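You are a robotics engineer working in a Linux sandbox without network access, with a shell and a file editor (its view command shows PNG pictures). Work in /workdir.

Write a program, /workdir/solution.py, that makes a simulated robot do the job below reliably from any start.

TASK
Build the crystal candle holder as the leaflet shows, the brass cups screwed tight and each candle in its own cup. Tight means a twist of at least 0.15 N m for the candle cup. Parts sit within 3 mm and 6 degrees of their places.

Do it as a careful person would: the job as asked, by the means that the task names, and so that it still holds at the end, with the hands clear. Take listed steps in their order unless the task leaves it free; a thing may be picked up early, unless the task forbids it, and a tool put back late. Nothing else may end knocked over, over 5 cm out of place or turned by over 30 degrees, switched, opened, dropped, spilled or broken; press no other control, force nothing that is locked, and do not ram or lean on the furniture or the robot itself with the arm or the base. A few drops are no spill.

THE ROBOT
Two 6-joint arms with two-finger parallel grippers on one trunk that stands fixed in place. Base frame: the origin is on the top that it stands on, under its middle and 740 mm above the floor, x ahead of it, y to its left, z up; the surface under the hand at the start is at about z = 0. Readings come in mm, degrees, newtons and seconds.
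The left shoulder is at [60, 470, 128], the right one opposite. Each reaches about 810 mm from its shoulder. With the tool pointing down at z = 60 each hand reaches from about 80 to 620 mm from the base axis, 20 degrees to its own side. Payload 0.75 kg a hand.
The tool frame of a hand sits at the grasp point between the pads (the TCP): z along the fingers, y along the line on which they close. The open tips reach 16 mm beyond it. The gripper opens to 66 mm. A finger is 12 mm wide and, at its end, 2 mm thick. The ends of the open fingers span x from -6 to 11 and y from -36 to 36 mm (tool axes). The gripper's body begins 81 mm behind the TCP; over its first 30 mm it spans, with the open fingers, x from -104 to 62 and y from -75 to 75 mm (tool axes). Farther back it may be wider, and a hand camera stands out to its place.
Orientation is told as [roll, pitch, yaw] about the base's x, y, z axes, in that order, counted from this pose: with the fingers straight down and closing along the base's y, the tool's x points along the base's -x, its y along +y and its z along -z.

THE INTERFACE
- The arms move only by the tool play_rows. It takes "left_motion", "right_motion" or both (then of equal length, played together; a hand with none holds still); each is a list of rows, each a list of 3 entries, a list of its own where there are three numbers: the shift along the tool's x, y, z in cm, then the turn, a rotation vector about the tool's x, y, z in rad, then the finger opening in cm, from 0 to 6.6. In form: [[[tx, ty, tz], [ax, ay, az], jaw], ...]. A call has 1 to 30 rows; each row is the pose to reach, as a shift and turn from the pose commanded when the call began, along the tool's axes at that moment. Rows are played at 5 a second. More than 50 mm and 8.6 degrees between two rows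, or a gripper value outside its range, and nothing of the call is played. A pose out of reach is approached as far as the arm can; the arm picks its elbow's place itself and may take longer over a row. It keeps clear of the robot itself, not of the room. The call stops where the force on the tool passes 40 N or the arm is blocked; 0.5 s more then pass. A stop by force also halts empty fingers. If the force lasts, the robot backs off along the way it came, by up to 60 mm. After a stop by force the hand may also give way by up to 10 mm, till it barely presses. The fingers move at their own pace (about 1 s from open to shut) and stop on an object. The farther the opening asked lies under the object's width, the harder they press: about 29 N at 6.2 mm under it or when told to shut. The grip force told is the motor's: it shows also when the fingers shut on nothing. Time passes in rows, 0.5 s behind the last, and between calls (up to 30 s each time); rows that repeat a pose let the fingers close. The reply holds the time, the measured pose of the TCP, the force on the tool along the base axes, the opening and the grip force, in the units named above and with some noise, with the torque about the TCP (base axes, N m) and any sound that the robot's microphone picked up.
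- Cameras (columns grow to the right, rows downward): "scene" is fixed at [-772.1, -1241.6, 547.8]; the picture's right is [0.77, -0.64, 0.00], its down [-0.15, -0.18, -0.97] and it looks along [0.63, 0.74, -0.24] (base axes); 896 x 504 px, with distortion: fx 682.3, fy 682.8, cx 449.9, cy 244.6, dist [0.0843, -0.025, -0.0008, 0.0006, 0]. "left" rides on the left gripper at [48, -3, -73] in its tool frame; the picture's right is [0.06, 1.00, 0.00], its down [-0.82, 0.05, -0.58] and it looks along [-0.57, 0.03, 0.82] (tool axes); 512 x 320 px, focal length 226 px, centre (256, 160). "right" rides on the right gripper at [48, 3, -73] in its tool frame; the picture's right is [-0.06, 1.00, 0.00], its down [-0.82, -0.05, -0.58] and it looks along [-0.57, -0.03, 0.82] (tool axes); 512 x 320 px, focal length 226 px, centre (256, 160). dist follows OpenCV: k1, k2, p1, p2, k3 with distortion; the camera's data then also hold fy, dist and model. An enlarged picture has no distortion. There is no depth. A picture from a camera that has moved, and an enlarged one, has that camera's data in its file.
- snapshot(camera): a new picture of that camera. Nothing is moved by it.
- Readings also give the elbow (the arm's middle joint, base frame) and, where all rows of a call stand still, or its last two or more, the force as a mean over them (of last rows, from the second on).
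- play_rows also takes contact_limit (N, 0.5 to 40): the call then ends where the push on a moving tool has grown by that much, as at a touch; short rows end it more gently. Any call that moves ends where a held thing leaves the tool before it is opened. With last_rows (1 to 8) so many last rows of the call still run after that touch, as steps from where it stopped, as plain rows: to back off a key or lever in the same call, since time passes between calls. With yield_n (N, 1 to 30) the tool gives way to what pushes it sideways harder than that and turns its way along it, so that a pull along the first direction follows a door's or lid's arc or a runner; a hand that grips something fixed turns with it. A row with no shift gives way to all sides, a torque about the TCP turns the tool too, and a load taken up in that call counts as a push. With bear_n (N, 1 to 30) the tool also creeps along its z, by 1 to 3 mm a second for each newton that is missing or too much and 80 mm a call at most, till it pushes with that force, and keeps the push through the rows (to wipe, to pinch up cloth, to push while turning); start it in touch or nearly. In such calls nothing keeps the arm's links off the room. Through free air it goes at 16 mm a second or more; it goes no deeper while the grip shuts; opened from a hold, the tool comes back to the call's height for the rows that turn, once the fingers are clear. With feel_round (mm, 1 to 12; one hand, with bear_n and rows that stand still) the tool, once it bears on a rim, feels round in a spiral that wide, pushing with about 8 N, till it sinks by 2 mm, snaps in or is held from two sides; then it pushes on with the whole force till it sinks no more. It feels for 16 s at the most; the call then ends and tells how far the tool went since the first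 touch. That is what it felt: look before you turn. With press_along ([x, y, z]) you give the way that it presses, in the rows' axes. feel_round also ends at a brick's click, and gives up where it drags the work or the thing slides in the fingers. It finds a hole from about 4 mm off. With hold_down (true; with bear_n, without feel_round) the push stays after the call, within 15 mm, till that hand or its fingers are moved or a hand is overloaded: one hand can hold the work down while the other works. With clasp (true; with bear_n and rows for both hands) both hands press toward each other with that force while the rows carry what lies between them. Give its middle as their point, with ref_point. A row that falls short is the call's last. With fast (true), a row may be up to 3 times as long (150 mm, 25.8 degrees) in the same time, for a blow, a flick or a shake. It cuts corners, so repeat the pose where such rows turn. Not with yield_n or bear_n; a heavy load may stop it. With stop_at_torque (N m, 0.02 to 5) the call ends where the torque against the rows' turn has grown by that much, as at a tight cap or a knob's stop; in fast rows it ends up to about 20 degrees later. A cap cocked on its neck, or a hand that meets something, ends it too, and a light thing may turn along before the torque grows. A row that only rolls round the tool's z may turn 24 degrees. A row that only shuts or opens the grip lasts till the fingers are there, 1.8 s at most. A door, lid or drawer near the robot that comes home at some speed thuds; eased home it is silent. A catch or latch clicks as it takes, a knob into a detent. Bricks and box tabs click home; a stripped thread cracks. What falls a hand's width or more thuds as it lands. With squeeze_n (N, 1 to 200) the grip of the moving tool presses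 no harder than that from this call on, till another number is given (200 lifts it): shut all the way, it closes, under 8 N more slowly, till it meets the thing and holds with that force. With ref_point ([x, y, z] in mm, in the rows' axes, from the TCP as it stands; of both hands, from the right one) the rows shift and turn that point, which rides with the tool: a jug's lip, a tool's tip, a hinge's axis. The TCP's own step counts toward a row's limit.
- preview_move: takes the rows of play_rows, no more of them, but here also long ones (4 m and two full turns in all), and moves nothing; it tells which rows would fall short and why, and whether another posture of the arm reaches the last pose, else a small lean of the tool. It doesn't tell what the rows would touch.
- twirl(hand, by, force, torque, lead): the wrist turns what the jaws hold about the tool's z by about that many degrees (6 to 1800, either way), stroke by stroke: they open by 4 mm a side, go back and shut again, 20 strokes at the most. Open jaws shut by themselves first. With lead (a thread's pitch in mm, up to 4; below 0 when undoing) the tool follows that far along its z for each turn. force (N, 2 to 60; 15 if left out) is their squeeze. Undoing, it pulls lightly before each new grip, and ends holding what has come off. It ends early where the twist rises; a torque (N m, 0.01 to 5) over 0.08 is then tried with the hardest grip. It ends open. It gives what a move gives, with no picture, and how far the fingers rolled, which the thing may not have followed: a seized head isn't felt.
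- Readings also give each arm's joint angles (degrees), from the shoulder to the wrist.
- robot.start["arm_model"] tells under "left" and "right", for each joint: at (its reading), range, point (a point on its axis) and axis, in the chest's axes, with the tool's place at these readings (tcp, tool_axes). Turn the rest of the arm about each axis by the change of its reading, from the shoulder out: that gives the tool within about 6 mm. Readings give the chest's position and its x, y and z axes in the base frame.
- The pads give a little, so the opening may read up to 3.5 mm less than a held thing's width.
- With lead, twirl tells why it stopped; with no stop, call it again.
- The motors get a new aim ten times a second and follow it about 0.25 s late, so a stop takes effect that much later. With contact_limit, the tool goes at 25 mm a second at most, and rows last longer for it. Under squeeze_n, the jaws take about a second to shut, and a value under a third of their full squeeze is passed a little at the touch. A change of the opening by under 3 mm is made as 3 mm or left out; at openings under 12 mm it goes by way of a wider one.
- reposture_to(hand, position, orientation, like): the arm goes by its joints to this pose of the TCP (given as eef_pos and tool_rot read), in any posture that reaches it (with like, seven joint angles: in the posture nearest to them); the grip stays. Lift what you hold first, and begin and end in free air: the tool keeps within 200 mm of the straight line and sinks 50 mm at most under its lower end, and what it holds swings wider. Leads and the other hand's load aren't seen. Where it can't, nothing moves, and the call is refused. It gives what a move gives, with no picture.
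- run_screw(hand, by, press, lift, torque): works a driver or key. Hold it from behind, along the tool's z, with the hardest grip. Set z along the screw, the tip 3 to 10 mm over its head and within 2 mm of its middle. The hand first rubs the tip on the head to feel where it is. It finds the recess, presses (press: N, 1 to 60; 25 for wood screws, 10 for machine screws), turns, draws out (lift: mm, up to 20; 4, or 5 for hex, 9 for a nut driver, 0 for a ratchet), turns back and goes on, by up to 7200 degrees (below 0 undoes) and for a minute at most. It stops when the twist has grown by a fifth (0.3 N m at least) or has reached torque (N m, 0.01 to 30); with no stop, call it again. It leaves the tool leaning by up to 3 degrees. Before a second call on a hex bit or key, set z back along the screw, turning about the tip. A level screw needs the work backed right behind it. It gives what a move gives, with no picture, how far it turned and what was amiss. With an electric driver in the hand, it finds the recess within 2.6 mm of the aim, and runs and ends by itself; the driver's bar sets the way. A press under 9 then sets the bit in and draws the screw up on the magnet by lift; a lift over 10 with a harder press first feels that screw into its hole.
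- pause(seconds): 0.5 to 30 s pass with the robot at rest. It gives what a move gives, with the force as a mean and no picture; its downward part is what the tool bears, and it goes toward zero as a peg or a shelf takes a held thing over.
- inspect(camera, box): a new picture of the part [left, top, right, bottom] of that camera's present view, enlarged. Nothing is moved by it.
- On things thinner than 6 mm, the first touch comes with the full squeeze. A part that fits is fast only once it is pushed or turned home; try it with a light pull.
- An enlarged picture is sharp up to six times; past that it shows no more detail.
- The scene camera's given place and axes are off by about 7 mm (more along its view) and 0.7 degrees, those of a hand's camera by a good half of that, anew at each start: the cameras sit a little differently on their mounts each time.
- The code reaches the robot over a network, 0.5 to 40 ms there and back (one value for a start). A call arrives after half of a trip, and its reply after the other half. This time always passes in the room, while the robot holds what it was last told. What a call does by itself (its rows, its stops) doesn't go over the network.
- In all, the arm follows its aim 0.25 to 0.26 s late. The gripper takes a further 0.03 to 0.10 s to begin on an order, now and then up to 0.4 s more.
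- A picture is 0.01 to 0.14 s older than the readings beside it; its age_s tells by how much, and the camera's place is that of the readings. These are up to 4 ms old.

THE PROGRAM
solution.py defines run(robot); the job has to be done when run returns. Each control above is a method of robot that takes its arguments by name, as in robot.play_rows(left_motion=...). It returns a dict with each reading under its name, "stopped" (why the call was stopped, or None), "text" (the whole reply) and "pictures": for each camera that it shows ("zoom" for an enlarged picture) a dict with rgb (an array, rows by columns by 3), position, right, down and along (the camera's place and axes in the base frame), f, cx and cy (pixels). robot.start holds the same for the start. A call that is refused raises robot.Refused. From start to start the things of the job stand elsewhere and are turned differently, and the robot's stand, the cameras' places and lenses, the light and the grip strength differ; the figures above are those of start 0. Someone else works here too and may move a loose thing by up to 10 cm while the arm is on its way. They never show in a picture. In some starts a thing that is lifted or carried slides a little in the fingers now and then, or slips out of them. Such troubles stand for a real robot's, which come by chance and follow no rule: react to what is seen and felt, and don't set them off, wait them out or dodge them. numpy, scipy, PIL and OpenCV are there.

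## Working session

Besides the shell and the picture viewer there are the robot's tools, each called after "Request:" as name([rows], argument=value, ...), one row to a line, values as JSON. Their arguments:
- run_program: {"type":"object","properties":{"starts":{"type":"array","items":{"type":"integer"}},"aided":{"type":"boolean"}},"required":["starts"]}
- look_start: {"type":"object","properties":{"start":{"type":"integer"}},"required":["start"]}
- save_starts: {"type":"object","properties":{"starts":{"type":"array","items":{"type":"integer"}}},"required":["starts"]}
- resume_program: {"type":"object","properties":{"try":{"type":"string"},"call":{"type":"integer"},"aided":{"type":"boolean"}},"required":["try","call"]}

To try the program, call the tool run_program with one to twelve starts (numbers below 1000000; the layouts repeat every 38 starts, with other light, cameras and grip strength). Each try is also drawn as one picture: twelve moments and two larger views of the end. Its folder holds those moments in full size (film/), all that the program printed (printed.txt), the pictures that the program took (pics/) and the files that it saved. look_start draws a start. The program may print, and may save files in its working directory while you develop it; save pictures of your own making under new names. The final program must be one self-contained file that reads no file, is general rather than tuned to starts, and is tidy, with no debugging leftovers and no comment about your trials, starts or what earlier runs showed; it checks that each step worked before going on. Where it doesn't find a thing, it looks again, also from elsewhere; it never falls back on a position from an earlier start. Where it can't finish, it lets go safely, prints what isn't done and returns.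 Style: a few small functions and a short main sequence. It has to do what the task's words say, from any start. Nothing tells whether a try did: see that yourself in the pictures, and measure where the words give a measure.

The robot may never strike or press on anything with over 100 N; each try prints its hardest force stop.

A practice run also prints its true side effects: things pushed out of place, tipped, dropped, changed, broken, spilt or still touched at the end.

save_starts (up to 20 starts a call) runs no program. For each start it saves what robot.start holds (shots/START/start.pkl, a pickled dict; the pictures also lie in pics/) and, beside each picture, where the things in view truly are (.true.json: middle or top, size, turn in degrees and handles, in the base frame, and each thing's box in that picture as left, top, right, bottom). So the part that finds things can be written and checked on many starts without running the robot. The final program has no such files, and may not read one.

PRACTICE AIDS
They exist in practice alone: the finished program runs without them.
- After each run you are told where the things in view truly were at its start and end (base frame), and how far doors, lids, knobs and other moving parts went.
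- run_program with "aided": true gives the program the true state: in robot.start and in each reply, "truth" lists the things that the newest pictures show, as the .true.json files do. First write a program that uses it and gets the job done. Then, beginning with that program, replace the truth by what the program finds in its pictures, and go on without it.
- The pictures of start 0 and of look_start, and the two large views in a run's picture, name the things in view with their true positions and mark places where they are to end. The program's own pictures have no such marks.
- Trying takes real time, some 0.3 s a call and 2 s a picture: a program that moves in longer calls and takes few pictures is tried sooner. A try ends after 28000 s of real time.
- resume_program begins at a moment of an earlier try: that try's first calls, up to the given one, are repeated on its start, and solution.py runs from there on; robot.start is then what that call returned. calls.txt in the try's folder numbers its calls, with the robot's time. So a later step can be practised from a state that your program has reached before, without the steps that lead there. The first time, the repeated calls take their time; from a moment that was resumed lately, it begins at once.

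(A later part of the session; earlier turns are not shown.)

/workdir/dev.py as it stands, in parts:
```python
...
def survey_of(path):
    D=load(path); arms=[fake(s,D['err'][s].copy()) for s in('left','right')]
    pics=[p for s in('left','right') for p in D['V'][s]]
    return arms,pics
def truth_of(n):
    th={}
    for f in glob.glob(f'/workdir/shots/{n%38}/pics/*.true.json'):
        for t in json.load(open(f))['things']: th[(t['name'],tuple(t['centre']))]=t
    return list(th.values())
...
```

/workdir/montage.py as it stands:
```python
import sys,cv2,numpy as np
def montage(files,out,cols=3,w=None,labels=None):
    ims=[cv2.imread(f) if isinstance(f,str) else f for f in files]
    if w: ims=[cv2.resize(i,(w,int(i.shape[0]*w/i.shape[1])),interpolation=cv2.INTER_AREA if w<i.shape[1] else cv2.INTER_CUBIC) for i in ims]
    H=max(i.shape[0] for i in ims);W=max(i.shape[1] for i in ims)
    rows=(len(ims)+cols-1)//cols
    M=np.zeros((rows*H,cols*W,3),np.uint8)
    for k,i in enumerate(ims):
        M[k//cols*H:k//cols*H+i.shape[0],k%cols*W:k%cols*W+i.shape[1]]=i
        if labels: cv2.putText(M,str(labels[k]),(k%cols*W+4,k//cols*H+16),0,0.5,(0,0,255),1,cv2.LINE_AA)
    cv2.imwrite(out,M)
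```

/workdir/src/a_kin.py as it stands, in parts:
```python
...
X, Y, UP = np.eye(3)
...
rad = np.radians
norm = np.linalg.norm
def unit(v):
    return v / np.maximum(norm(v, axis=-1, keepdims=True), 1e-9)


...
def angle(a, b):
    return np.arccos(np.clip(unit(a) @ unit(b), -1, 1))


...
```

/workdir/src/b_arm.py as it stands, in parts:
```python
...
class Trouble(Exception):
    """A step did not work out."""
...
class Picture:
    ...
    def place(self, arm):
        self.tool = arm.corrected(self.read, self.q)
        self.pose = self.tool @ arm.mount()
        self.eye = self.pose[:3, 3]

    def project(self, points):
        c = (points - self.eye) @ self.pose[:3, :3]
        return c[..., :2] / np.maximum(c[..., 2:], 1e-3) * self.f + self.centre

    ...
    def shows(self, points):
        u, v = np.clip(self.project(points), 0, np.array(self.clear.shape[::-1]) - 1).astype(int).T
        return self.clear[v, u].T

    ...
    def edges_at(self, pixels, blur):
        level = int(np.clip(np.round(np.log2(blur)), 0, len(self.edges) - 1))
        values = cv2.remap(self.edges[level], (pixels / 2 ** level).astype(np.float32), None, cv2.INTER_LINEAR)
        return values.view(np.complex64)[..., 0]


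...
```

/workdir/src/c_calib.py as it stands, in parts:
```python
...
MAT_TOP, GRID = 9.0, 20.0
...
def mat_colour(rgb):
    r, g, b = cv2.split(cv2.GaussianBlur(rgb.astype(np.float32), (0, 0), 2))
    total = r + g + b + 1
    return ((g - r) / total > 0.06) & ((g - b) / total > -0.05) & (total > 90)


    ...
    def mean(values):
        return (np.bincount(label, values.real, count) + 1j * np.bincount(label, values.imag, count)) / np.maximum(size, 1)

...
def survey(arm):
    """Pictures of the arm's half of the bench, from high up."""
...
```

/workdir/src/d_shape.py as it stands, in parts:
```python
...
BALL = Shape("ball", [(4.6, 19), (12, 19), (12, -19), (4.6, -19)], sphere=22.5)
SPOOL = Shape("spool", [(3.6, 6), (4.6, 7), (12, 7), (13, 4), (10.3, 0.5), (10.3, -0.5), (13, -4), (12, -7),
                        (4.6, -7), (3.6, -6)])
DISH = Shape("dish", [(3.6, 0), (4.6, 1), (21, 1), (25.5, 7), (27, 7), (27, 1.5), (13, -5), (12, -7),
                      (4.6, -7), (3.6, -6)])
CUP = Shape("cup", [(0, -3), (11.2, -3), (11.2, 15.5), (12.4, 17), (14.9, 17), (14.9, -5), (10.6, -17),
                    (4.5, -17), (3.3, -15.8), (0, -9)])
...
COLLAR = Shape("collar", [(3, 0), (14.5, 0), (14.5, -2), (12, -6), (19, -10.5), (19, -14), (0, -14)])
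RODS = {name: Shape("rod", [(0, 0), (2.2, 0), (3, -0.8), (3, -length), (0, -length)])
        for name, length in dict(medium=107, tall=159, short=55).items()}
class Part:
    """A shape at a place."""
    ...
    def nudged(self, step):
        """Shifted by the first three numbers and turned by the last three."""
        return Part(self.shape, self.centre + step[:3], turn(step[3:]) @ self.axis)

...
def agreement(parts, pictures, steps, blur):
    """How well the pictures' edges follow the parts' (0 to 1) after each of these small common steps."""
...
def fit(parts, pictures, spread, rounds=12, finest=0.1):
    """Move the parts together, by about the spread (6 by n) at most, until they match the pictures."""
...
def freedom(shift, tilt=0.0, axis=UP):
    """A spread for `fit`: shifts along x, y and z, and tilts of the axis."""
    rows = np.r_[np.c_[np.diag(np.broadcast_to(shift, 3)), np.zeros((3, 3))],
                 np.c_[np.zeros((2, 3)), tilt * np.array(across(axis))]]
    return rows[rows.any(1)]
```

View /workdir/v/m.png

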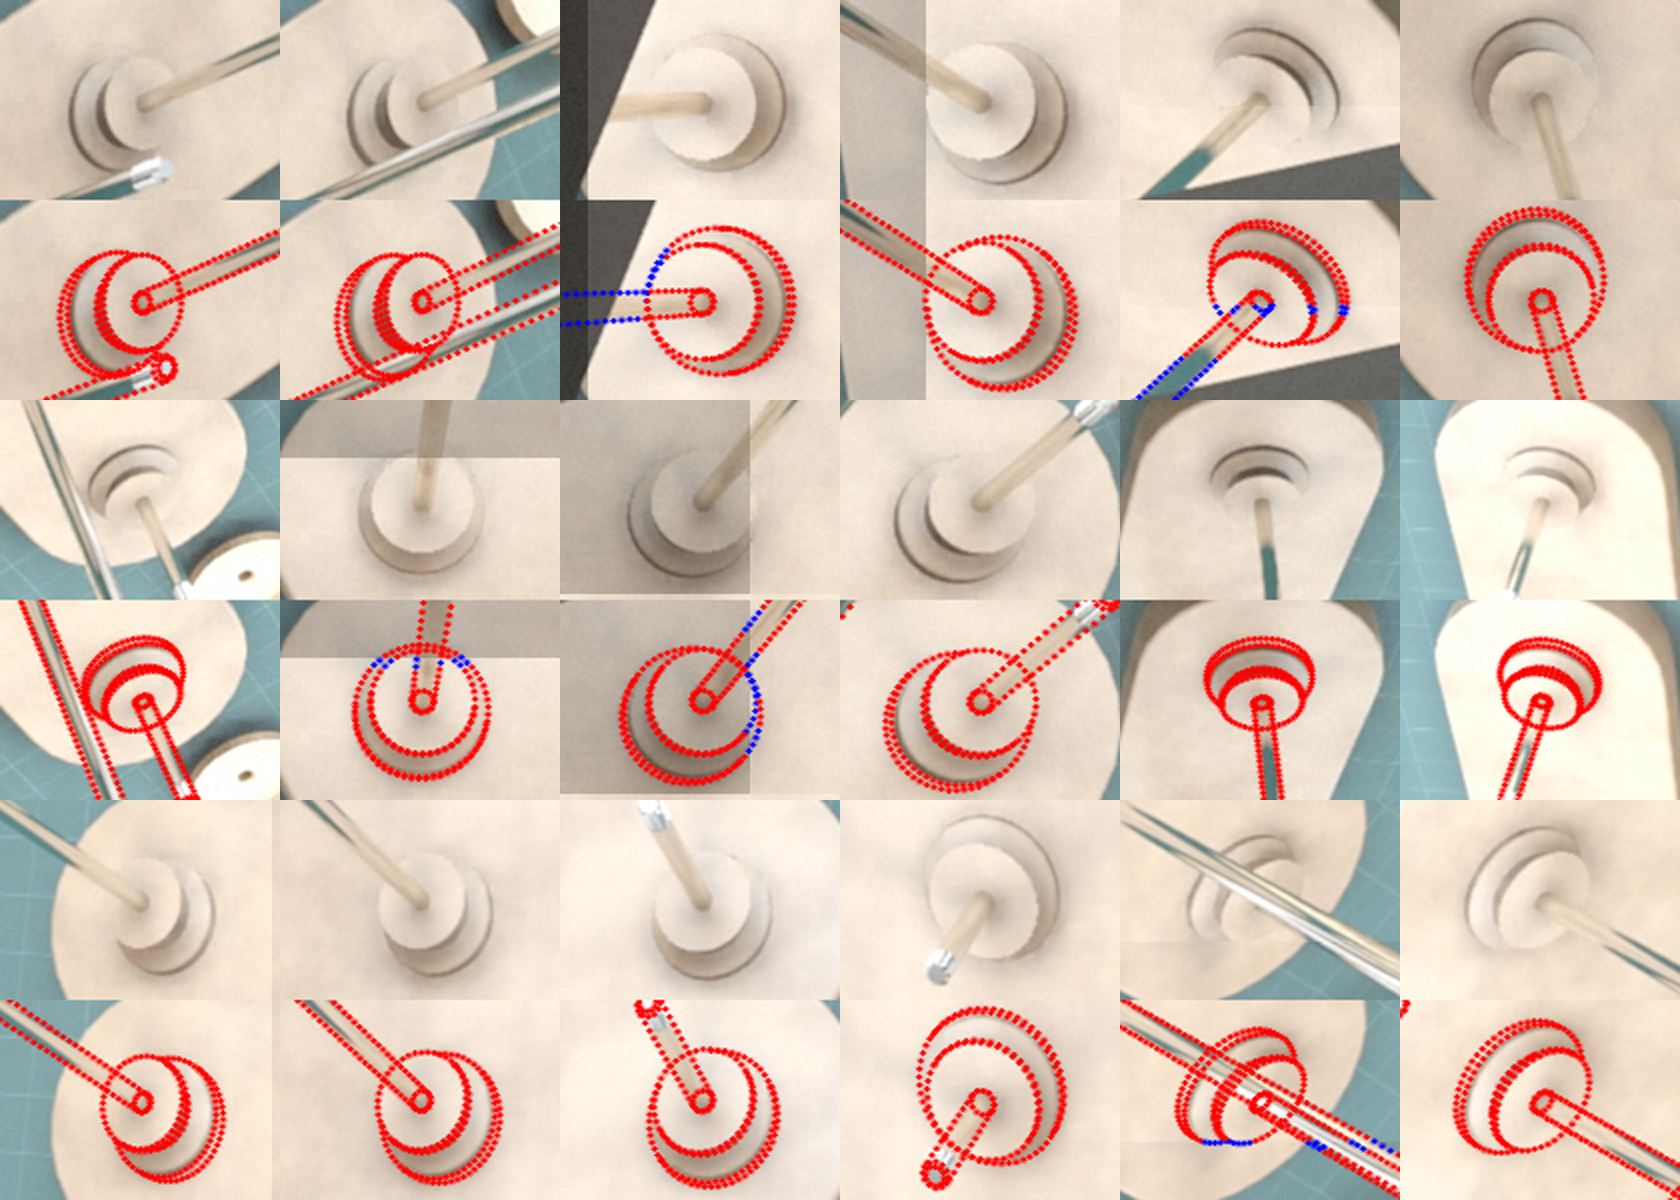

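```bash
cd /workdir; cat > src/f_find.py <<'E'


# ---------------------------------------------------------------- finding things

CELL = 2.0
PLAN = np.stack(np.meshgrid(np.arange(-110, 700, CELL), np.arange(-420, 570, CELL), indexing="ij"), axis=-1)
COLLAR_TOP, ROD_PITCH = 42.5, 100.0


def plan_points(z):
    return np.dstack([PLAN, np.broadcast_to(z, PLAN.shape[:2])])


def overlooks(picture, points):
    """Which of the points the picture shows from above, rather than from the side."""
    return picture.shows(points) & (unit(picture.eye - points)[..., 2] > 0.65)


def largest(mask):
    labels, count = ndimage.label(mask)
    if not count:
        raise Trouble("the mat and the holder's base are not to be seen")
    return labels == 1 + np.argmax(np.bincount(labels[mask])[1:])


def find_mat(pictures):
    """The mat's corners, and roughly the middle of the base that stands on it."""
    points, votes = plan_points(MAT_TOP), 0
    for picture in pictures:
        pixels = picture.project(points).astype(np.float32)
        on_mat = cv2.remap(mat_colour(picture.rgb).astype(np.uint8), pixels, None, cv2.INTER_NEAREST)
        votes = votes + overlooks(picture, points) * np.where(on_mat, 2, -1)
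    mask = largest(ndimage.binary_opening(votes > 0, iterations=2))
    (x0, x1), (y0, y1) = [np.nonzero(size > 0.25 * size.max())[0][[0, -1]] for size in (mask.sum(1), mask.sum(0))]
    base = largest(ndimage.binary_opening(~mask[x0:x1, y0:y1], np.ones((35, 60))))
    return PLAN[[x0, x1], [y0, y1]], PLAN[x0:x1, y0:y1][base].mean(0)


def search(parts, pictures, reach, step=2.0):
    """Shift the parts over the bench, by up to `reach`, to where they match the pictures best."""
    line = np.arange(-reach, reach + 0.1, step)
    steps = np.array([[x, y, 0, 0, 0, 0] for x in line for y in line])
    best = steps[np.argmax(agreement(parts, pictures, steps, 0.7 * step))]
    return [part.nudged(best) for part in parts]


def find_rods(pictures):
    """The three rods, each placed by its tip."""
    feet = np.r_[find_mat(pictures)[1], COLLAR_TOP] + ROD_PITCH * np.array([Y, 0 * Y, -Y])
    parts = [Part(rod, foot - rod.bottom * UP) for rod, foot in zip(RODS.values(), feet)]
    parts += [Part(COLLAR, foot) for foot in feet]
    parts = fit(search(parts, pictures, 40), pictures, np.r_[freedom([3, 3, 1]), [[0, 0, 0, 0, 0, 0.01]]])
    if np.mean([part.score for part in parts]) < 0.2:
        raise Trouble("the holder's rods are not to be seen")
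    return dict(zip(RODS, parts))


def align(arms, views):
    """The grid leaves each arm's place open by whole squares; the holder, which both see, settles that."""
    left, right = (find_rods(views[arm.side])["tall"].centre[:2] for arm in arms)
    arms[1].error[6:8] += GRID * np.round((left - right) / GRID)
    common = (arms[0].error[6:8] + arms[1].error[6:8]) / 2
    for arm in arms:
        arm.error[6:8] -= common
        for picture in views[arm.side]:
            picture.place(arm)


def slanting_edges(pictures, heights):
    """The edges at these heights that run askew in the plan, as those of the mat and the grain do not."""
    points, field, count = plan_points(heights), 0, 0
    for picture in pictures:
        seen = overlooks(picture, points)
        if seen.any():
            pixels = picture.project(points)
            along_x = unit(picture.project(points + X) - pixels) @ [1, 1j]
            edges = picture.edges_at(pixels, picture.f / (picture.eye[2] - 20))
            field, count = field + seen * (edges * np.conj(along_x) ** 2).imag, count + seen
    return field / np.sqrt(count * (count + 1.0) + 1e-6)


def roundness(edges, radius):
    """For each cell of the plan, how much the edges circle round it at about this radius."""
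    offset = CELL * (np.arange(-18, 19)[:, None] - 1j * np.arange(-18, 19) + 1e-9)
    ring = np.exp(-((np.abs(offset) - radius) / 2.5) ** 2)
    return cv2.filter2D(edges, -1, 2 * ring * np.sin(2 * np.angle(offset)) / ring.sum())
E
cat >> dev.py <<'E'
def aligned(path):
    arms,pics=survey_of(path); align(arms,{s:[p for p in pics if p.side==s] for s in('left','right')}); return arms,pics
E
cat > t.py <<'E'
from dev import *
ims=[];ims2=[];ims3=[]
for n in (0,3,13):
    arms,pics=aligned(f'runs/014_start{n}/survey.pkl')
    (c0,c1),mid=find_mat(pics); print(c0,c1,find_rods(pics)['tall'].centre)
    on=np.all((PLAN>c0)&(PLAN<c1),-1)*9.
    F=slanting_edges(pics,on+19)
    R=roundness(F,22.5);F2=slanting_edges(pics,on+14); R2=roundness(F2,12)+roundness(F2,4)
    v=lambda R,s:cv2.cvtColor(cv2.resize(np.clip(R*s,0,255).astype(np.uint8)[::-1,::-1][80:],None,fx=1.2,fy=1.2),8)
    ims.append(v(R,1000)); ims2.append(v(R2,500)); ims3.append(v(roundness(F,15)+R,600))
montage(ims+ims2+ims3,'v/m.png',cols=3)
E
python t.py
```

```text
[ 182. -286.] [448. 340.] [355.26  26.66 201.7 ]
[  80. -286.] [344. 340.] [252.    27.67 201.69]
[ 186. -290.] [452. 338.] [358.9   24.34 201.82]
```

View /workdir/v/m.png

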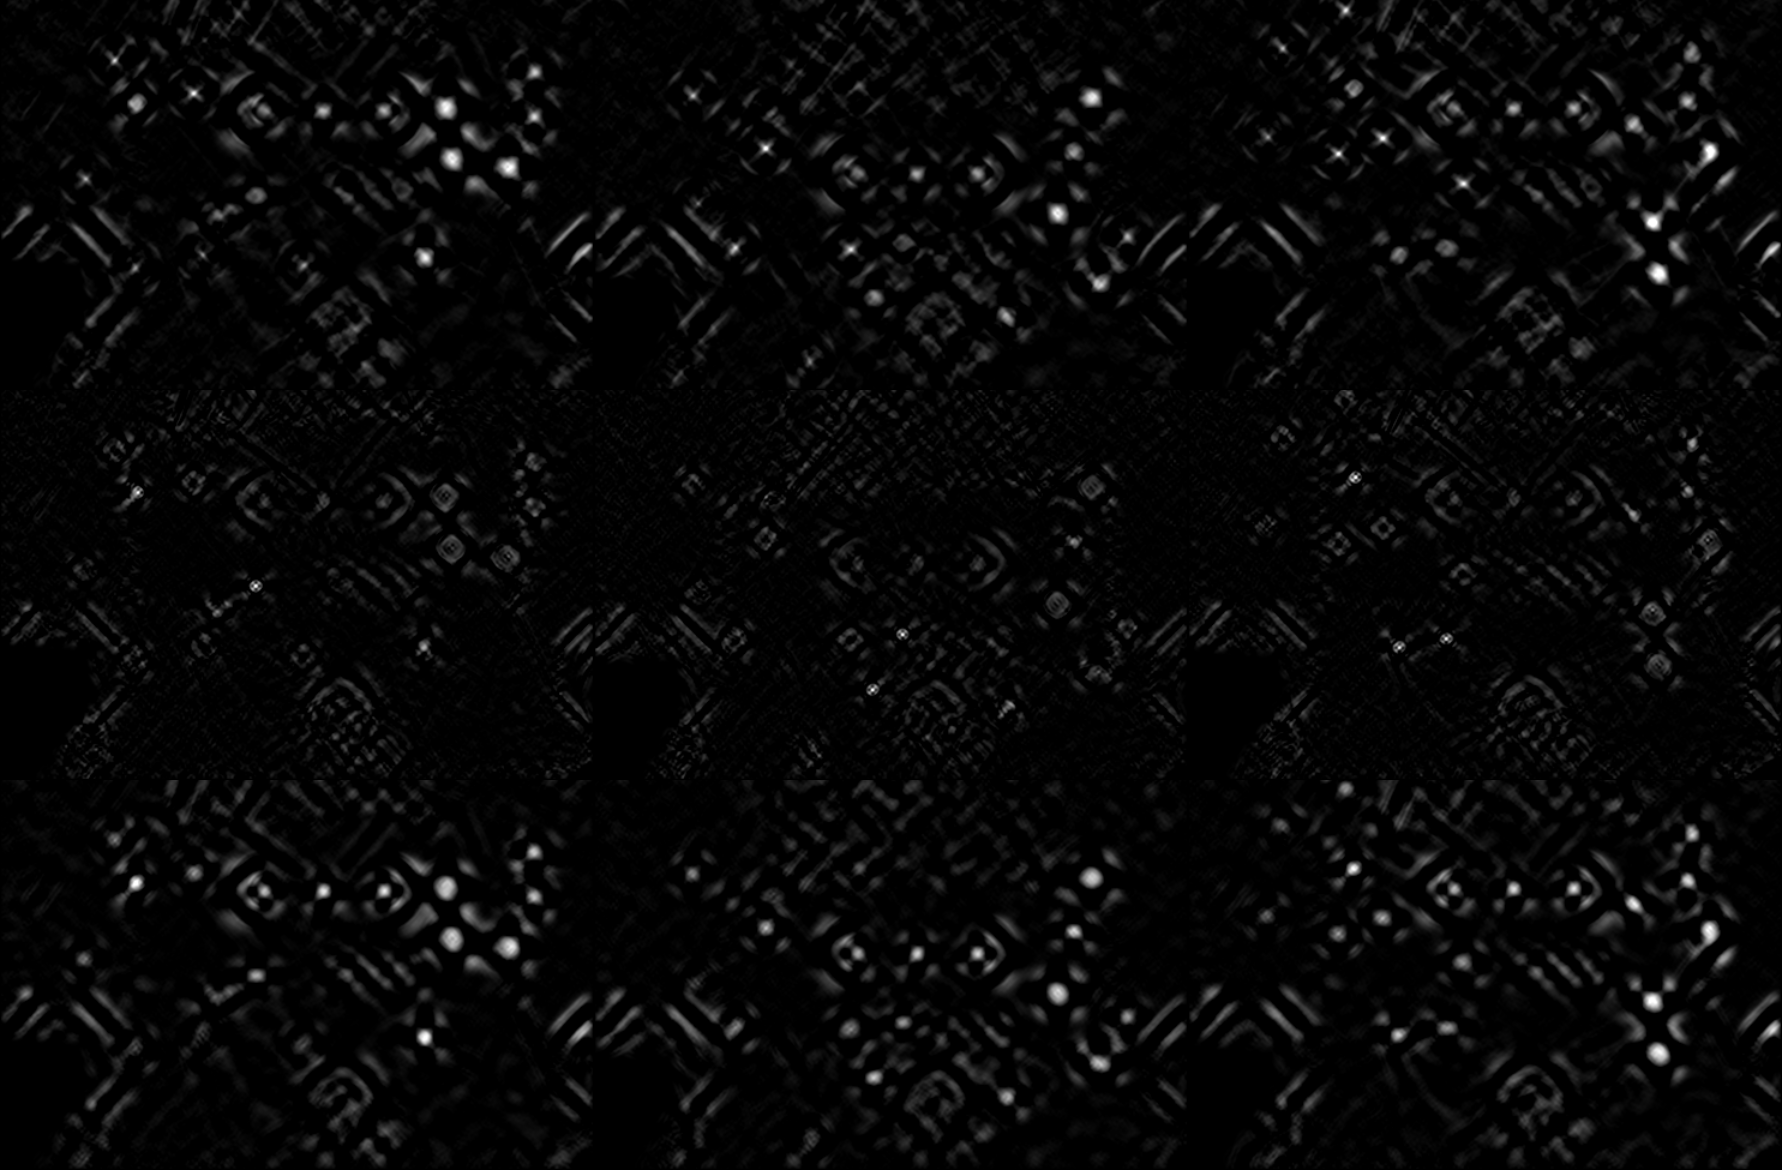

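```bash
cd /workdir; cat > t2.py <<'E'
from dev import *
def ground(mat,xy): return MAT_TOP*np.all((xy>mat[0])&(xy<mat[1]),axis=-1)
def resting(shape,xy,axis,level):
    r,z=shape.outline.T
    return Part(shape,np.r_[xy,level+np.max(r*norm(axis[:2])-z*axis[2]) if not shape.sphere else level+19],axis)
def leaning(az,tilt): return np.array([np.cos(az)*np.sin(tilt),np.sin(az)*np.sin(tilt),np.cos(tilt)])
def guesses(xy,mat):
    g=ground(mat,xy)
    out=[resting(s,xy,UP,g) for s in(BALL,SPOOL,DISH,CUP)]
    out+=[resting(s,xy,-UP,g) for s in(DISH,CUP)]
    out+=[resting(CUP,xy,leaning(a,np.pi/2),g) for a in rad(np.arange(0,360,30))]
    out+=[resting(SPOOL,xy,leaning(a,np.pi/2),g) for a in rad(np.arange(0,180,30))]
    for a in rad([0,90,180,270]):
        w=leaning(a,np.pi/2)[:2]
        if ground(mat,xy-28*w)>ground(mat,xy+28*w):
            out+=[resting(s,xy,leaning(a,rad(t)),0) for s,t in((SPOOL,25),(SPOOL,40),(DISH,13),(DISH,26),(BALL,15))]
    return out
def peaks(pics,mat,mid):
    on=ground(mat,PLAN)
    F=slanting_edges(pics,on+19);F2=slanting_edges(pics,on+14)
    R=np.max([1.3*roundness(F,22.5),roundness(F,16),roundness(F2,13)],0)
    x,y=np.moveaxis(PLAN,-1,0)
    off=(np.hypot(x,y)<60)|(np.hypot(x-60,np.abs(y)-470)<115)|((np.abs(x-mid[0])<55)&(np.abs(y-mid[1])<160))|((np.abs(x-mid[0]+130)<32)&(np.abs(y-mid[1]+82)<82))|((x>mid[0]+115)&(np.abs(y-mid[1])<200))
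    R[off]=0
    pk=(R==ndimage.maximum_filter(R,15))&(R>0.03)
    o=np.argsort(-R[pk]); return PLAN[pk][o],R[pk][o]
if __name__=='__main__':
  for n in map(int,sys.argv[1:]):
    arms,pics=aligned(f'runs/014_start{n}/survey.pkl')
    mat,_=find_mat(pics); mid=find_rods(pics)['tall'].centre
    T=truth_of(n); gc=[t for t in T if t['name']=='green candle'][0]['centre']; d=mid[:2]-np.array(gc[:2])-[130,82]
    xy,R=peaks(pics,mat,mid); print('start',n,len(xy))
    t0=time.time()
    for p,r in list(zip(xy,R))[:45]:
        P=[q for q in pics if overlooks(q,np.r_[p,20][None])[0]]
        if not P: continue
        line=np.arange(-8,8.1,2);steps=np.array([[x,y,0,0,0,0] for x in line for y in line])
        H=[]
        for h in guesses(p,mat):
            s=agreement([h],P,steps,1.4); h=h.nudged(steps[s.argmax()]); h.score=s.max(); H.append(h)
        H.sort(key=lambda h:-h.score)
        Fs=[fit([h],P,freedom([1.5,1.5,2],.12,h.axis),rounds=7)[0] for h in H[:3]]
        Fs.sort(key=lambda h:-h.score)
        tt=min(T,key=lambda t:norm(np.array(t['centre'][:2])+d-p)); e=norm(np.array(tt['centre'][:2])+d-p)
        print(p,f'{r:.2f}',len(P),' | '.join(f'{f.shape.name} {np.degrees(angle(f.axis,UP)):.0f} {f.score:.2f}' for f in Fs),f'coarse {H[0].shape.name} {H[0].score:.2f}',(f"   <== {tt['name']} {tt['tilt']} {Fs[0].centre-np.r_[d,0]-tt['centre']}" if e<20 else ''))
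    print(time.time()-t0)
E
python t2.py 0 > o0.txt & python t2.py 3 > o1.txt; wait; cat o0.txt o1.txt
```

```text
start 0 180
[212. 142.] 0.40 9 spool 1 0.54 | dish 179 0.29 | cup 178 0.18 coarse spool 0.61    <== spool spacer 0 [-0.17 -0.02  0.68]
[368. 340.] 0.36 4 spool 7 0.55 | spool 3 0.52 | spool 14 0.50 coarse spool 0.40    <== spool spacer 0 [-0.01 -0.92 -0.46]
[ 260. -282.] 0.35 2 dish 0 0.47 | dish 11 0.42 | dish 7 0.42 coarse dish 0.48    <== drip dish 0 [-0.24  0.06  1.14]
[384. 246.] 0.34 5 ball 0 0.41 | cup 175 0.14 | dish 6 0.13 coarse ball 0.40    <== crystal ball 0 [0.05 0.24 0.53]
[ 358. -176.] 0.33 5 dish 1 0.46 | dish 171 0.28 | ball 8 0.27 coarse dish 0.56    <== drip dish 0 [-0.25  0.33  0.43]
[ 270. -186.] 0.33 6 dish 1 0.44 | ball 13 0.27 | dish 172 0.18 coarse dish 0.47    <== drip dish 0 [-0.15  0.23  0.4 ]
[ 110. -140.] 0.32 7 cup 1 0.51 | cup 175 0.27 | spool 12 0.25 coarse cup 0.51    <== candle cup 0 [-0.32 -0.05 -0.1 ]
[ 344. -322.] 0.29 3 cup 91 0.40 | ball 6 0.23 | cup 83 0.22 coarse cup 0.39    <== candle cup 90 [-0.08  0.11 -0.36]
[438. 378.] 0.29 4 ball 3 0.27 | cup 91 0.15 | dish 6 0.11 coarse ball 0.32    <== crystal ball 0 [ 0.28 -1.17 -2.2 ]
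[ 418. -322.] 0.27 5 cup 90 0.39 | spool 91 0.26 | cup 89 0.22 coarse cup 0.37 
[240. 426.] 0.24 3 ball 3 0.28 | dish 14 0.11 | cup 78 0.09 coarse ball 0.36 
[ 316. -212.] 0.21 5 cup 94 0.08 | cup 94 0.07 | spool 11 0.07 coarse cup 0.08 
[96. 62.] 0.21 7 ball 3 0.22 | dish 10 0.10 | cup 105 0.09 coarse ball 0.27    <== crystal ball 0 [ 0.14 -0.45 -0.13]
[ 92. 344.] 0.19 2 ball 4 0.28 | cup 93 0.12 | dish 3 0.10 coarse ball 0.35    <== crystal ball 0 [-0.36  0.84 -1.98]
[114. 230.] 0.19 2 ball 5 0.24 | cup 89 0.12 | dish 6 0.09 coarse ball 0.27    <== crystal ball 0 [-0.5  -0.04 -0.19]
[170. 206.] 0.19 7 spool 34 0.37 | spool 34 0.37 | spool 6 0.20 coarse spool 0.33    <== spool spacer 33 [-0.12  0.42  0.45]
[ 234. -222.] 0.18 6 cup 95 0.09 | spool 4 0.07 | dish 175 0.06 coarse cup 0.09 
[ 140. -364.] 0.18 2 cup 87 0.31 | cup 92 0.17 | spool 77 0.09 coarse cup 0.24 
[ 168. -392.] 0.17 2 cup 87 0.28 | cup 88 0.23 | cup 93 0.22 coarse cup 0.28 
[ 312. -150.] 0.16 9 dish 9 0.08 | spool 8 0.06 | dish 173 0.06 coarse dish 0.08 
[ 394. -136.] 0.16 7 cup 85 0.08 | dish 6 0.06 | spool 6 0.06 coarse cup 0.08 
[ 294. -310.] 0.15 2 spool 96 0.17 | spool 37 0.15 | dish 28 0.13 coarse spool 0.19 
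[ 394. -208.] 0.14 5 cup 99 0.09 | cup 90 0.08 | spool 98 0.06 coarse spool 0.08 
[180. 530.] 0.14 2 spool 93 0.14 | spool 77 0.10 | cup 91 0.08 coarse spool 0.17 
[ 398. -296.] 0.14 5 spool 92 0.12 | spool 108 0.09 | spool 18 0.08 coarse spool 0.13 
[690. 324.] 0.14 2 spool 106 0.12 | spool 89 0.08 | cup 3 0.08 coarse spool 0.12 
[-70. -40.] 0.13 3 cup 102 0.13 | spool 94 0.10 | spool 13 0.09 coarse cup 0.12 
[178. 402.] 0.13 2 cup 97 0.12 | ball 9 0.08 | dish 16 0.05 coarse cup 0.14 
[396. 188.] 0.12 6 cup 91 0.10 | spool 105 0.08 | spool 17 0.06 coarse spool 0.06 
[460. 352.] 0.12 5 spool 93 0.12 | cup 82 0.07 | spool 82 0.05 coarse spool 0.13 
[-90. 432.] 0.12 1 cup 95 0.16 | cup 104 0.16 | cup 88 0.15 coarse cup 0.16 
[ -8. 370.] 0.11 2 cup 89 0.10 | spool 17 0.09 | cup 81 0.09 coarse cup 0.13 
[ 228. -312.] 0.11 2 cup 90 0.14 | spool 106 0.14 | cup 95 0.12 coarse spool 0.17 
[150. 558.] 0.11 1 cup 94 0.19 | cup 87 0.17 | ball 8 0.12 coarse cup 0.18 
[434. 340.] 0.11 4 cup 96 0.31 | cup 83 0.21 | spool 92 0.20 coarse cup 0.22 
[394. 368.] 0.11 4 cup 86 0.12 | ball 6 0.11 | spool 91 0.09 coarse ball 0.14 
[ 370. -298.] 0.11 4 cup 91 0.14 | cup 102 0.13 | spool 82 0.10 coarse cup 0.14 
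[122. 362.] 0.10 1 cup 88 0.23 | cup 92 0.19 | spool 84 0.07 coarse cup 0.19 
[-26. 388.] 0.10 2 spool 97 0.12 | spool 103 0.11 | ball 1 0.11 coarse ball 0.13 
[414. 216.] 0.10 4 cup 81 0.12 | cup 94 0.10 | ball 9 0.08 coarse cup 0.10 
[470. 150.] 0.10 3 cup 102 0.17 | spool 12 0.08 | spool 111 0.08 coarse spool 0.16 
[ 446. -300.] 0.10 5 spool 81 0.13 | spool 79 0.13 | cup 102 0.12 coarse spool 0.13 
[ -16. -378.] 0.10 1 cup 103 0.11 | spool 18 0.09 | dish 10 0.08 coarse spool 0.19 
[636. 274.] 0.10 3 spool 100 0.09 | cup 73 0.09 | cup 89 0.08 coarse spool 0.07 
[150. 374.] 0.10 2 cup 88 0.18 | cup 84 0.09 | spool 81 0.06 coarse cup 0.08 
26.292840480804443
start 3 169
[292. 282.] 0.39 5 ball 3 0.38 | dish 20 0.14 | cup 2 0.11 coarse ball 0.44    <== crystal ball 0 [-0.33  0.03  0.2 ]
[132.  54.] 0.33 7 spool 2 0.44 | dish 179 0.25 | cup 171 0.13 coarse spool 0.41    <== spool spacer 0 [-0.03 -0.03  0.75]
[ 184. -200.] 0.32 6 dish 1 0.48 | dish 180 0.35 | ball 12 0.22 coarse dish 0.48    <== drip dish 0 [-0.14  0.07  0.24]
[ 40. 104.] 0.32 6 spool 2 0.39 | dish 179 0.27 | cup 97 0.13 coarse spool 0.44    <== spool spacer 0 [-0.35  0.26  0.34]
[ 374. -262.] 0.31 5 dish 0 0.49 | dish 176 0.27 | ball 4 0.25 coarse dish 0.51    <== drip dish 0 [-0.47 -0.12  0.12]
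[124. 140.] 0.30 6 ball 5 0.35 | dish 8 0.11 | cup 2 0.11 coarse ball 0.37    <== crystal ball 0 [-0.43 -0.14  0.13]
[126. 334.] 0.29 3 ball 3 0.42 | ball 17 0.28 | dish 5 0.13 coarse ball 0.43    <== crystal ball 0 [-0.35 -0.21  0.06]
[  64. -276.] 0.28 2 dish 32 0.47 | dish 19 0.32 | dish 19 0.32 coarse dish 0.50    <== drip dish 32 [-0.24  0.31  0.34]
[380. 404.] 0.25 4 ball 9 0.27 | cup 171 0.12 | cup 9 0.11 coarse ball 0.25    <== crystal ball 0 [-0.34  0.7   1.01]
[ 144. -320.] 0.24 2 spool 101 0.26 | cup 97 0.22 | ball 6 0.20 coarse ball 0.38 
[  12. -122.] 0.24 5 cup 1 0.50 | spool 5 0.28 | cup 176 0.28 coarse cup 0.48    <== candle cup 0 [-0.1   0.32  0.32]
[ 288. -230.] 0.23 4 cup 0 0.53 | cup 170 0.29 | spool 17 0.24 coarse cup 0.40 
[ 600. -196.] 0.18 2 cup 9 0.15 | cup 103 0.14 | spool 9 0.13 coarse cup 0.18 
[-64. 208.] 0.17 2 ball 7 0.22 | dish 16 0.11 | cup 93 0.11 coarse ball 0.22    <== crystal ball 0 [ 0.18 -0.41 -0.71]
[200. 396.] 0.16 2 ball 10 0.18 | cup 95 0.08 | cup 84 0.06 coarse ball 0.19    <== crystal ball 0 [ 0.71  0.42 -2.64]
[680. 340.] 0.15 2 spool 95 0.23 | spool 117 0.13 | cup 97 0.11 coarse spool 0.24 
[ 212. -242.] 0.14 2 cup 97 0.15 | cup 83 0.12 | cup 88 0.09 coarse cup 0.09 
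[180. 534.] 0.14 2 cup 96 0.17 | cup 94 0.14 | cup 90 0.13 coarse cup 0.20 
[148. 370.] 0.14 3 cup 97 0.22 | cup 84 0.16 | dish 8 0.09 coarse dish 0.16 
[ 146. -372.] 0.13 2 cup 90 0.16 | cup 89 0.11 | spool 10 0.08 coarse cup 0.20 
[ 128. -356.] 0.13 2 cup 87 0.20 | cup 89 0.16 | spool 85 0.10 coarse cup 0.21 
[  98. -304.] 0.13 2 spool 89 0.17 | spool 86 0.15 | cup 104 0.14 coarse spool 0.21 
[350. 272.] 0.13 5 spool 80 0.17 | spool 39 0.14 | spool 15 0.13 coarse spool 0.17    <== spool spacer 90 [-9.   -7.8  -0.94]
[ -8. 370.] 0.13 2 cup 92 0.10 | spool 4 0.08 | dish 7 0.08 coarse cup 0.12 
[ 408. -298.] 0.12 5 spool 90 0.10 | cup 98 0.09 | spool 101 0.08 coarse cup 0.11 
[ 646. -278.] 0.11 2 ball 19 0.09 | dish 6 0.07 | cup 79 0.05 coarse dish 0.07 
[ 148. -172.] 0.11 6 cup 102 0.08 | cup 111 0.08 | cup 75 0.04 coarse cup 0.12 
[ 92. 108.] 0.11 6 spool 88 0.08 | dish 30 0.07 | cup 94 0.04 coarse spool 0.12 
[  98. -240.] 0.11 5 cup 90 0.13 | ball 13 0.09 | dish 178 0.07 coarse cup 0.11 
[258. 254.] 0.11 7 cup 93 0.09 | cup 95 0.08 | cup 91 0.03 coarse cup 0.07 
[300. 188.] 0.11 9 cup 89 0.06 | cup 95 0.05 | cup 99 0.05 coarse cup 0.06 
[ 68. -40.] 0.11 10 spool 111 0.14 | cup 92 0.11 | cup 68 0.09 coarse spool 0.13 
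[358. 366.] 0.11 3 cup 90 0.10 | cup 90 0.07 | cup 96 0.07 coarse cup 0.12 
[338. 338.] 0.10 3 cup 95 0.27 | spool 102 0.19 | cup 86 0.18 coarse cup 0.30 
[144. 562.] 0.10 1 cup 101 0.15 | cup 83 0.13 | cup 90 0.10 coarse cup 0.12 
[ 148. -240.] 0.10 4 spool 116 0.08 | cup 98 0.07 | spool 102 0.07 coarse cup 0.07 
[646. 228.] 0.10 2 spool 12 0.10 | spool 71 0.07 | cup 5 0.06 coarse spool 0.08 
[-92. 432.] 0.10 1 ball 12 0.14 | cup 178 0.13 | cup 82 0.12 coarse ball 0.14 
[ 342. -294.] 0.10 4 spool 106 0.08 | spool 98 0.08 | cup 108 0.07 coarse cup 0.13 
[690. 366.] 0.10 2 cup 109 0.30 | cup 71 0.23 | cup 87 0.09 coarse cup 0.12 
[432. 240.] 0.10 4 spool 109 0.14 | spool 3 0.10 | cup 84 0.09 coarse cup 0.09 
[ 46. -66.] 0.10 7 cup 110 0.11 | ball 7 0.07 | cup 69 0.06 coarse cup 0.13 
[  40. -314.] 0.10 2 cup 91 0.11 | cup 98 0.09 | cup 86 0.07 coarse cup 0.20 
[ 218. -170.] 0.10 8 cup 95 0.08 | cup 92 0.08 | spool 5 0.05 coarse cup 0.07 
[ 580. -174.] 0.10 3 spool 95 0.12 | spool 107 0.07 | spool 17 0.07 coarse spool 0.08 
26.502066135406494
```

```bash
cd /workdir; cat > t.py <<'E'
from t2 import *
def brass(pictures,heights):
    points,total,count=plan_points(heights),0,0
    for p in pictures:
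        seen=overlooks(p,points)
        r,g,b=cv2.split(np.log(cv2.remap(cv2.blur(p.rgb,(5,5)),p.project(points).astype(np.float32),None,cv2.INTER_LINEAR)+np.float32(15)))
        y=g-b
        wood=seen&(r>g+.05)
        if wood.sum()<500: continue
        total=total+seen*np.clip(y-np.median(y[wood]),0,.5); count=count+seen
    return total/np.maximum(count,1)
ims=[]
for n in (0,3,13,12,23,27):
    arms,pics=aligned(f'runs/014_start{n}/survey.pkl')
    mat,mid=find_mat(pics)
    B=brass(pics,ground(mat,PLAN)+17)
    B=cv2.GaussianBlur(B,(0,0),3)
    pk=(B==ndimage.maximum_filter(B,15))&(B>0.03); o=np.argsort(-B[pk])[:6]; print(n,np.c_[PLAN[pk][o],B[pk][o]].tolist())
    ims.append(cv2.cvtColor(np.clip(B*600,0,255).astype(np.uint8)[::-1,::-1],8))
montage(ims,'v/m.png',cols=3)
E
python t.py | sed 's/\(\.[0-9][0-9]\)[0-9]*/\1/g'
```

```text
0 [[104.0, -134.0, 0.37], [412.0, -322.0, 0.33], [340.0, -314.0, 0.31], [-102.0, -290.0, 0.10], [-100.0, 306.0, 0.10], [-100.0, -258.0, 0.10]]
3 [[6.0, -116.0, 0.45], [288.0, -228.0, 0.32], [138.0, -308.0, 0.28], [556.0, -258.0, 0.08], [548.0, 440.0, 0.08], [556.0, -290.0, 0.08]]
13 [[340.0, -168.0, 0.30], [378.0, -262.0, 0.30], [464.0, -270.0, 0.24], [-108.0, -220.0, 0.10], [-94.0, 308.0, 0.10], [-92.0, -354.0, 0.10]]
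12 [[490.0, -232.0, 0.32], [184.0, -320.0, 0.27], [242.0, -316.0, 0.26], [554.0, 366.0, 0.07], [550.0, 432.0, 0.07], [552.0, 480.0, 0.07]]
23 [[266.0, -64.0, 0.38], [106.0, -180.0, 0.33], [422.0, -286.0, 0.28], [-110.0, -368.0, 0.10], [-110.0, -400.0, 0.09], [-110.0, 310.0, 0.09]]
27 [[580.0, -256.0, 0.39], [136.0, -236.0, 0.36], [512.0, -226.0, 0.31], [646.0, -420.0, 0.10], [-110.0, -362.0, 0.09], [-110.0, 316.0, 0.09]]
```

```bash
cd /workdir; grep -h -i "reach" runs/01[0-3]*/log.txt runs/01[0-3]*/printed.txt 2>/dev/null | cut -c1-520 | awk 'NR%6==1' | head -12; grep -h -o "|| \[.*\] " runs/011*/log.txt | sed 's/[0-9.]\+/N/g' | cut -c1-200 | sort | uniq -c | sort -rn | head
```

```text
11 left play_rows {} rows 15 q [ 33.5 -22.5 154.8 -35.   53.6 115.8] prev aim [ 33.27 -38.51 121.37 -28.71  94.49  89.07] || ["left hand out of reach, approached as far as the arm can: row 15 (row 15: the arm would meet the robot's body; short by 5.0 mm and 0.0 degrees)", "left joints allow a turn about the tool's z of: [60.0, -110.0]"] [[10.638252077259049, -1.2737110889902, 18.879590572861776], [0.03540032254934957, 0.011838169361452646, 0.010830521656915114], 6.1]
left (400, 300) -26 0 [-27.  16. 111.   0.  53.  -1.] every row is in reach
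left (500, 200) -26 0 [-32.  39.  71.   0.  70.  -6.] every row is in reach
left (395, 280) -60 45 [-14.  10. 137. -94.  30. 130.] every row is in reach
left (450, 250) -60 -30 [ -21.   17.  116.  -40.   29. -109.] every row is in reach
right (400, -300) 26 30 [ 27.   5. 135.  -2.  10.   3.] every row is in reach
```

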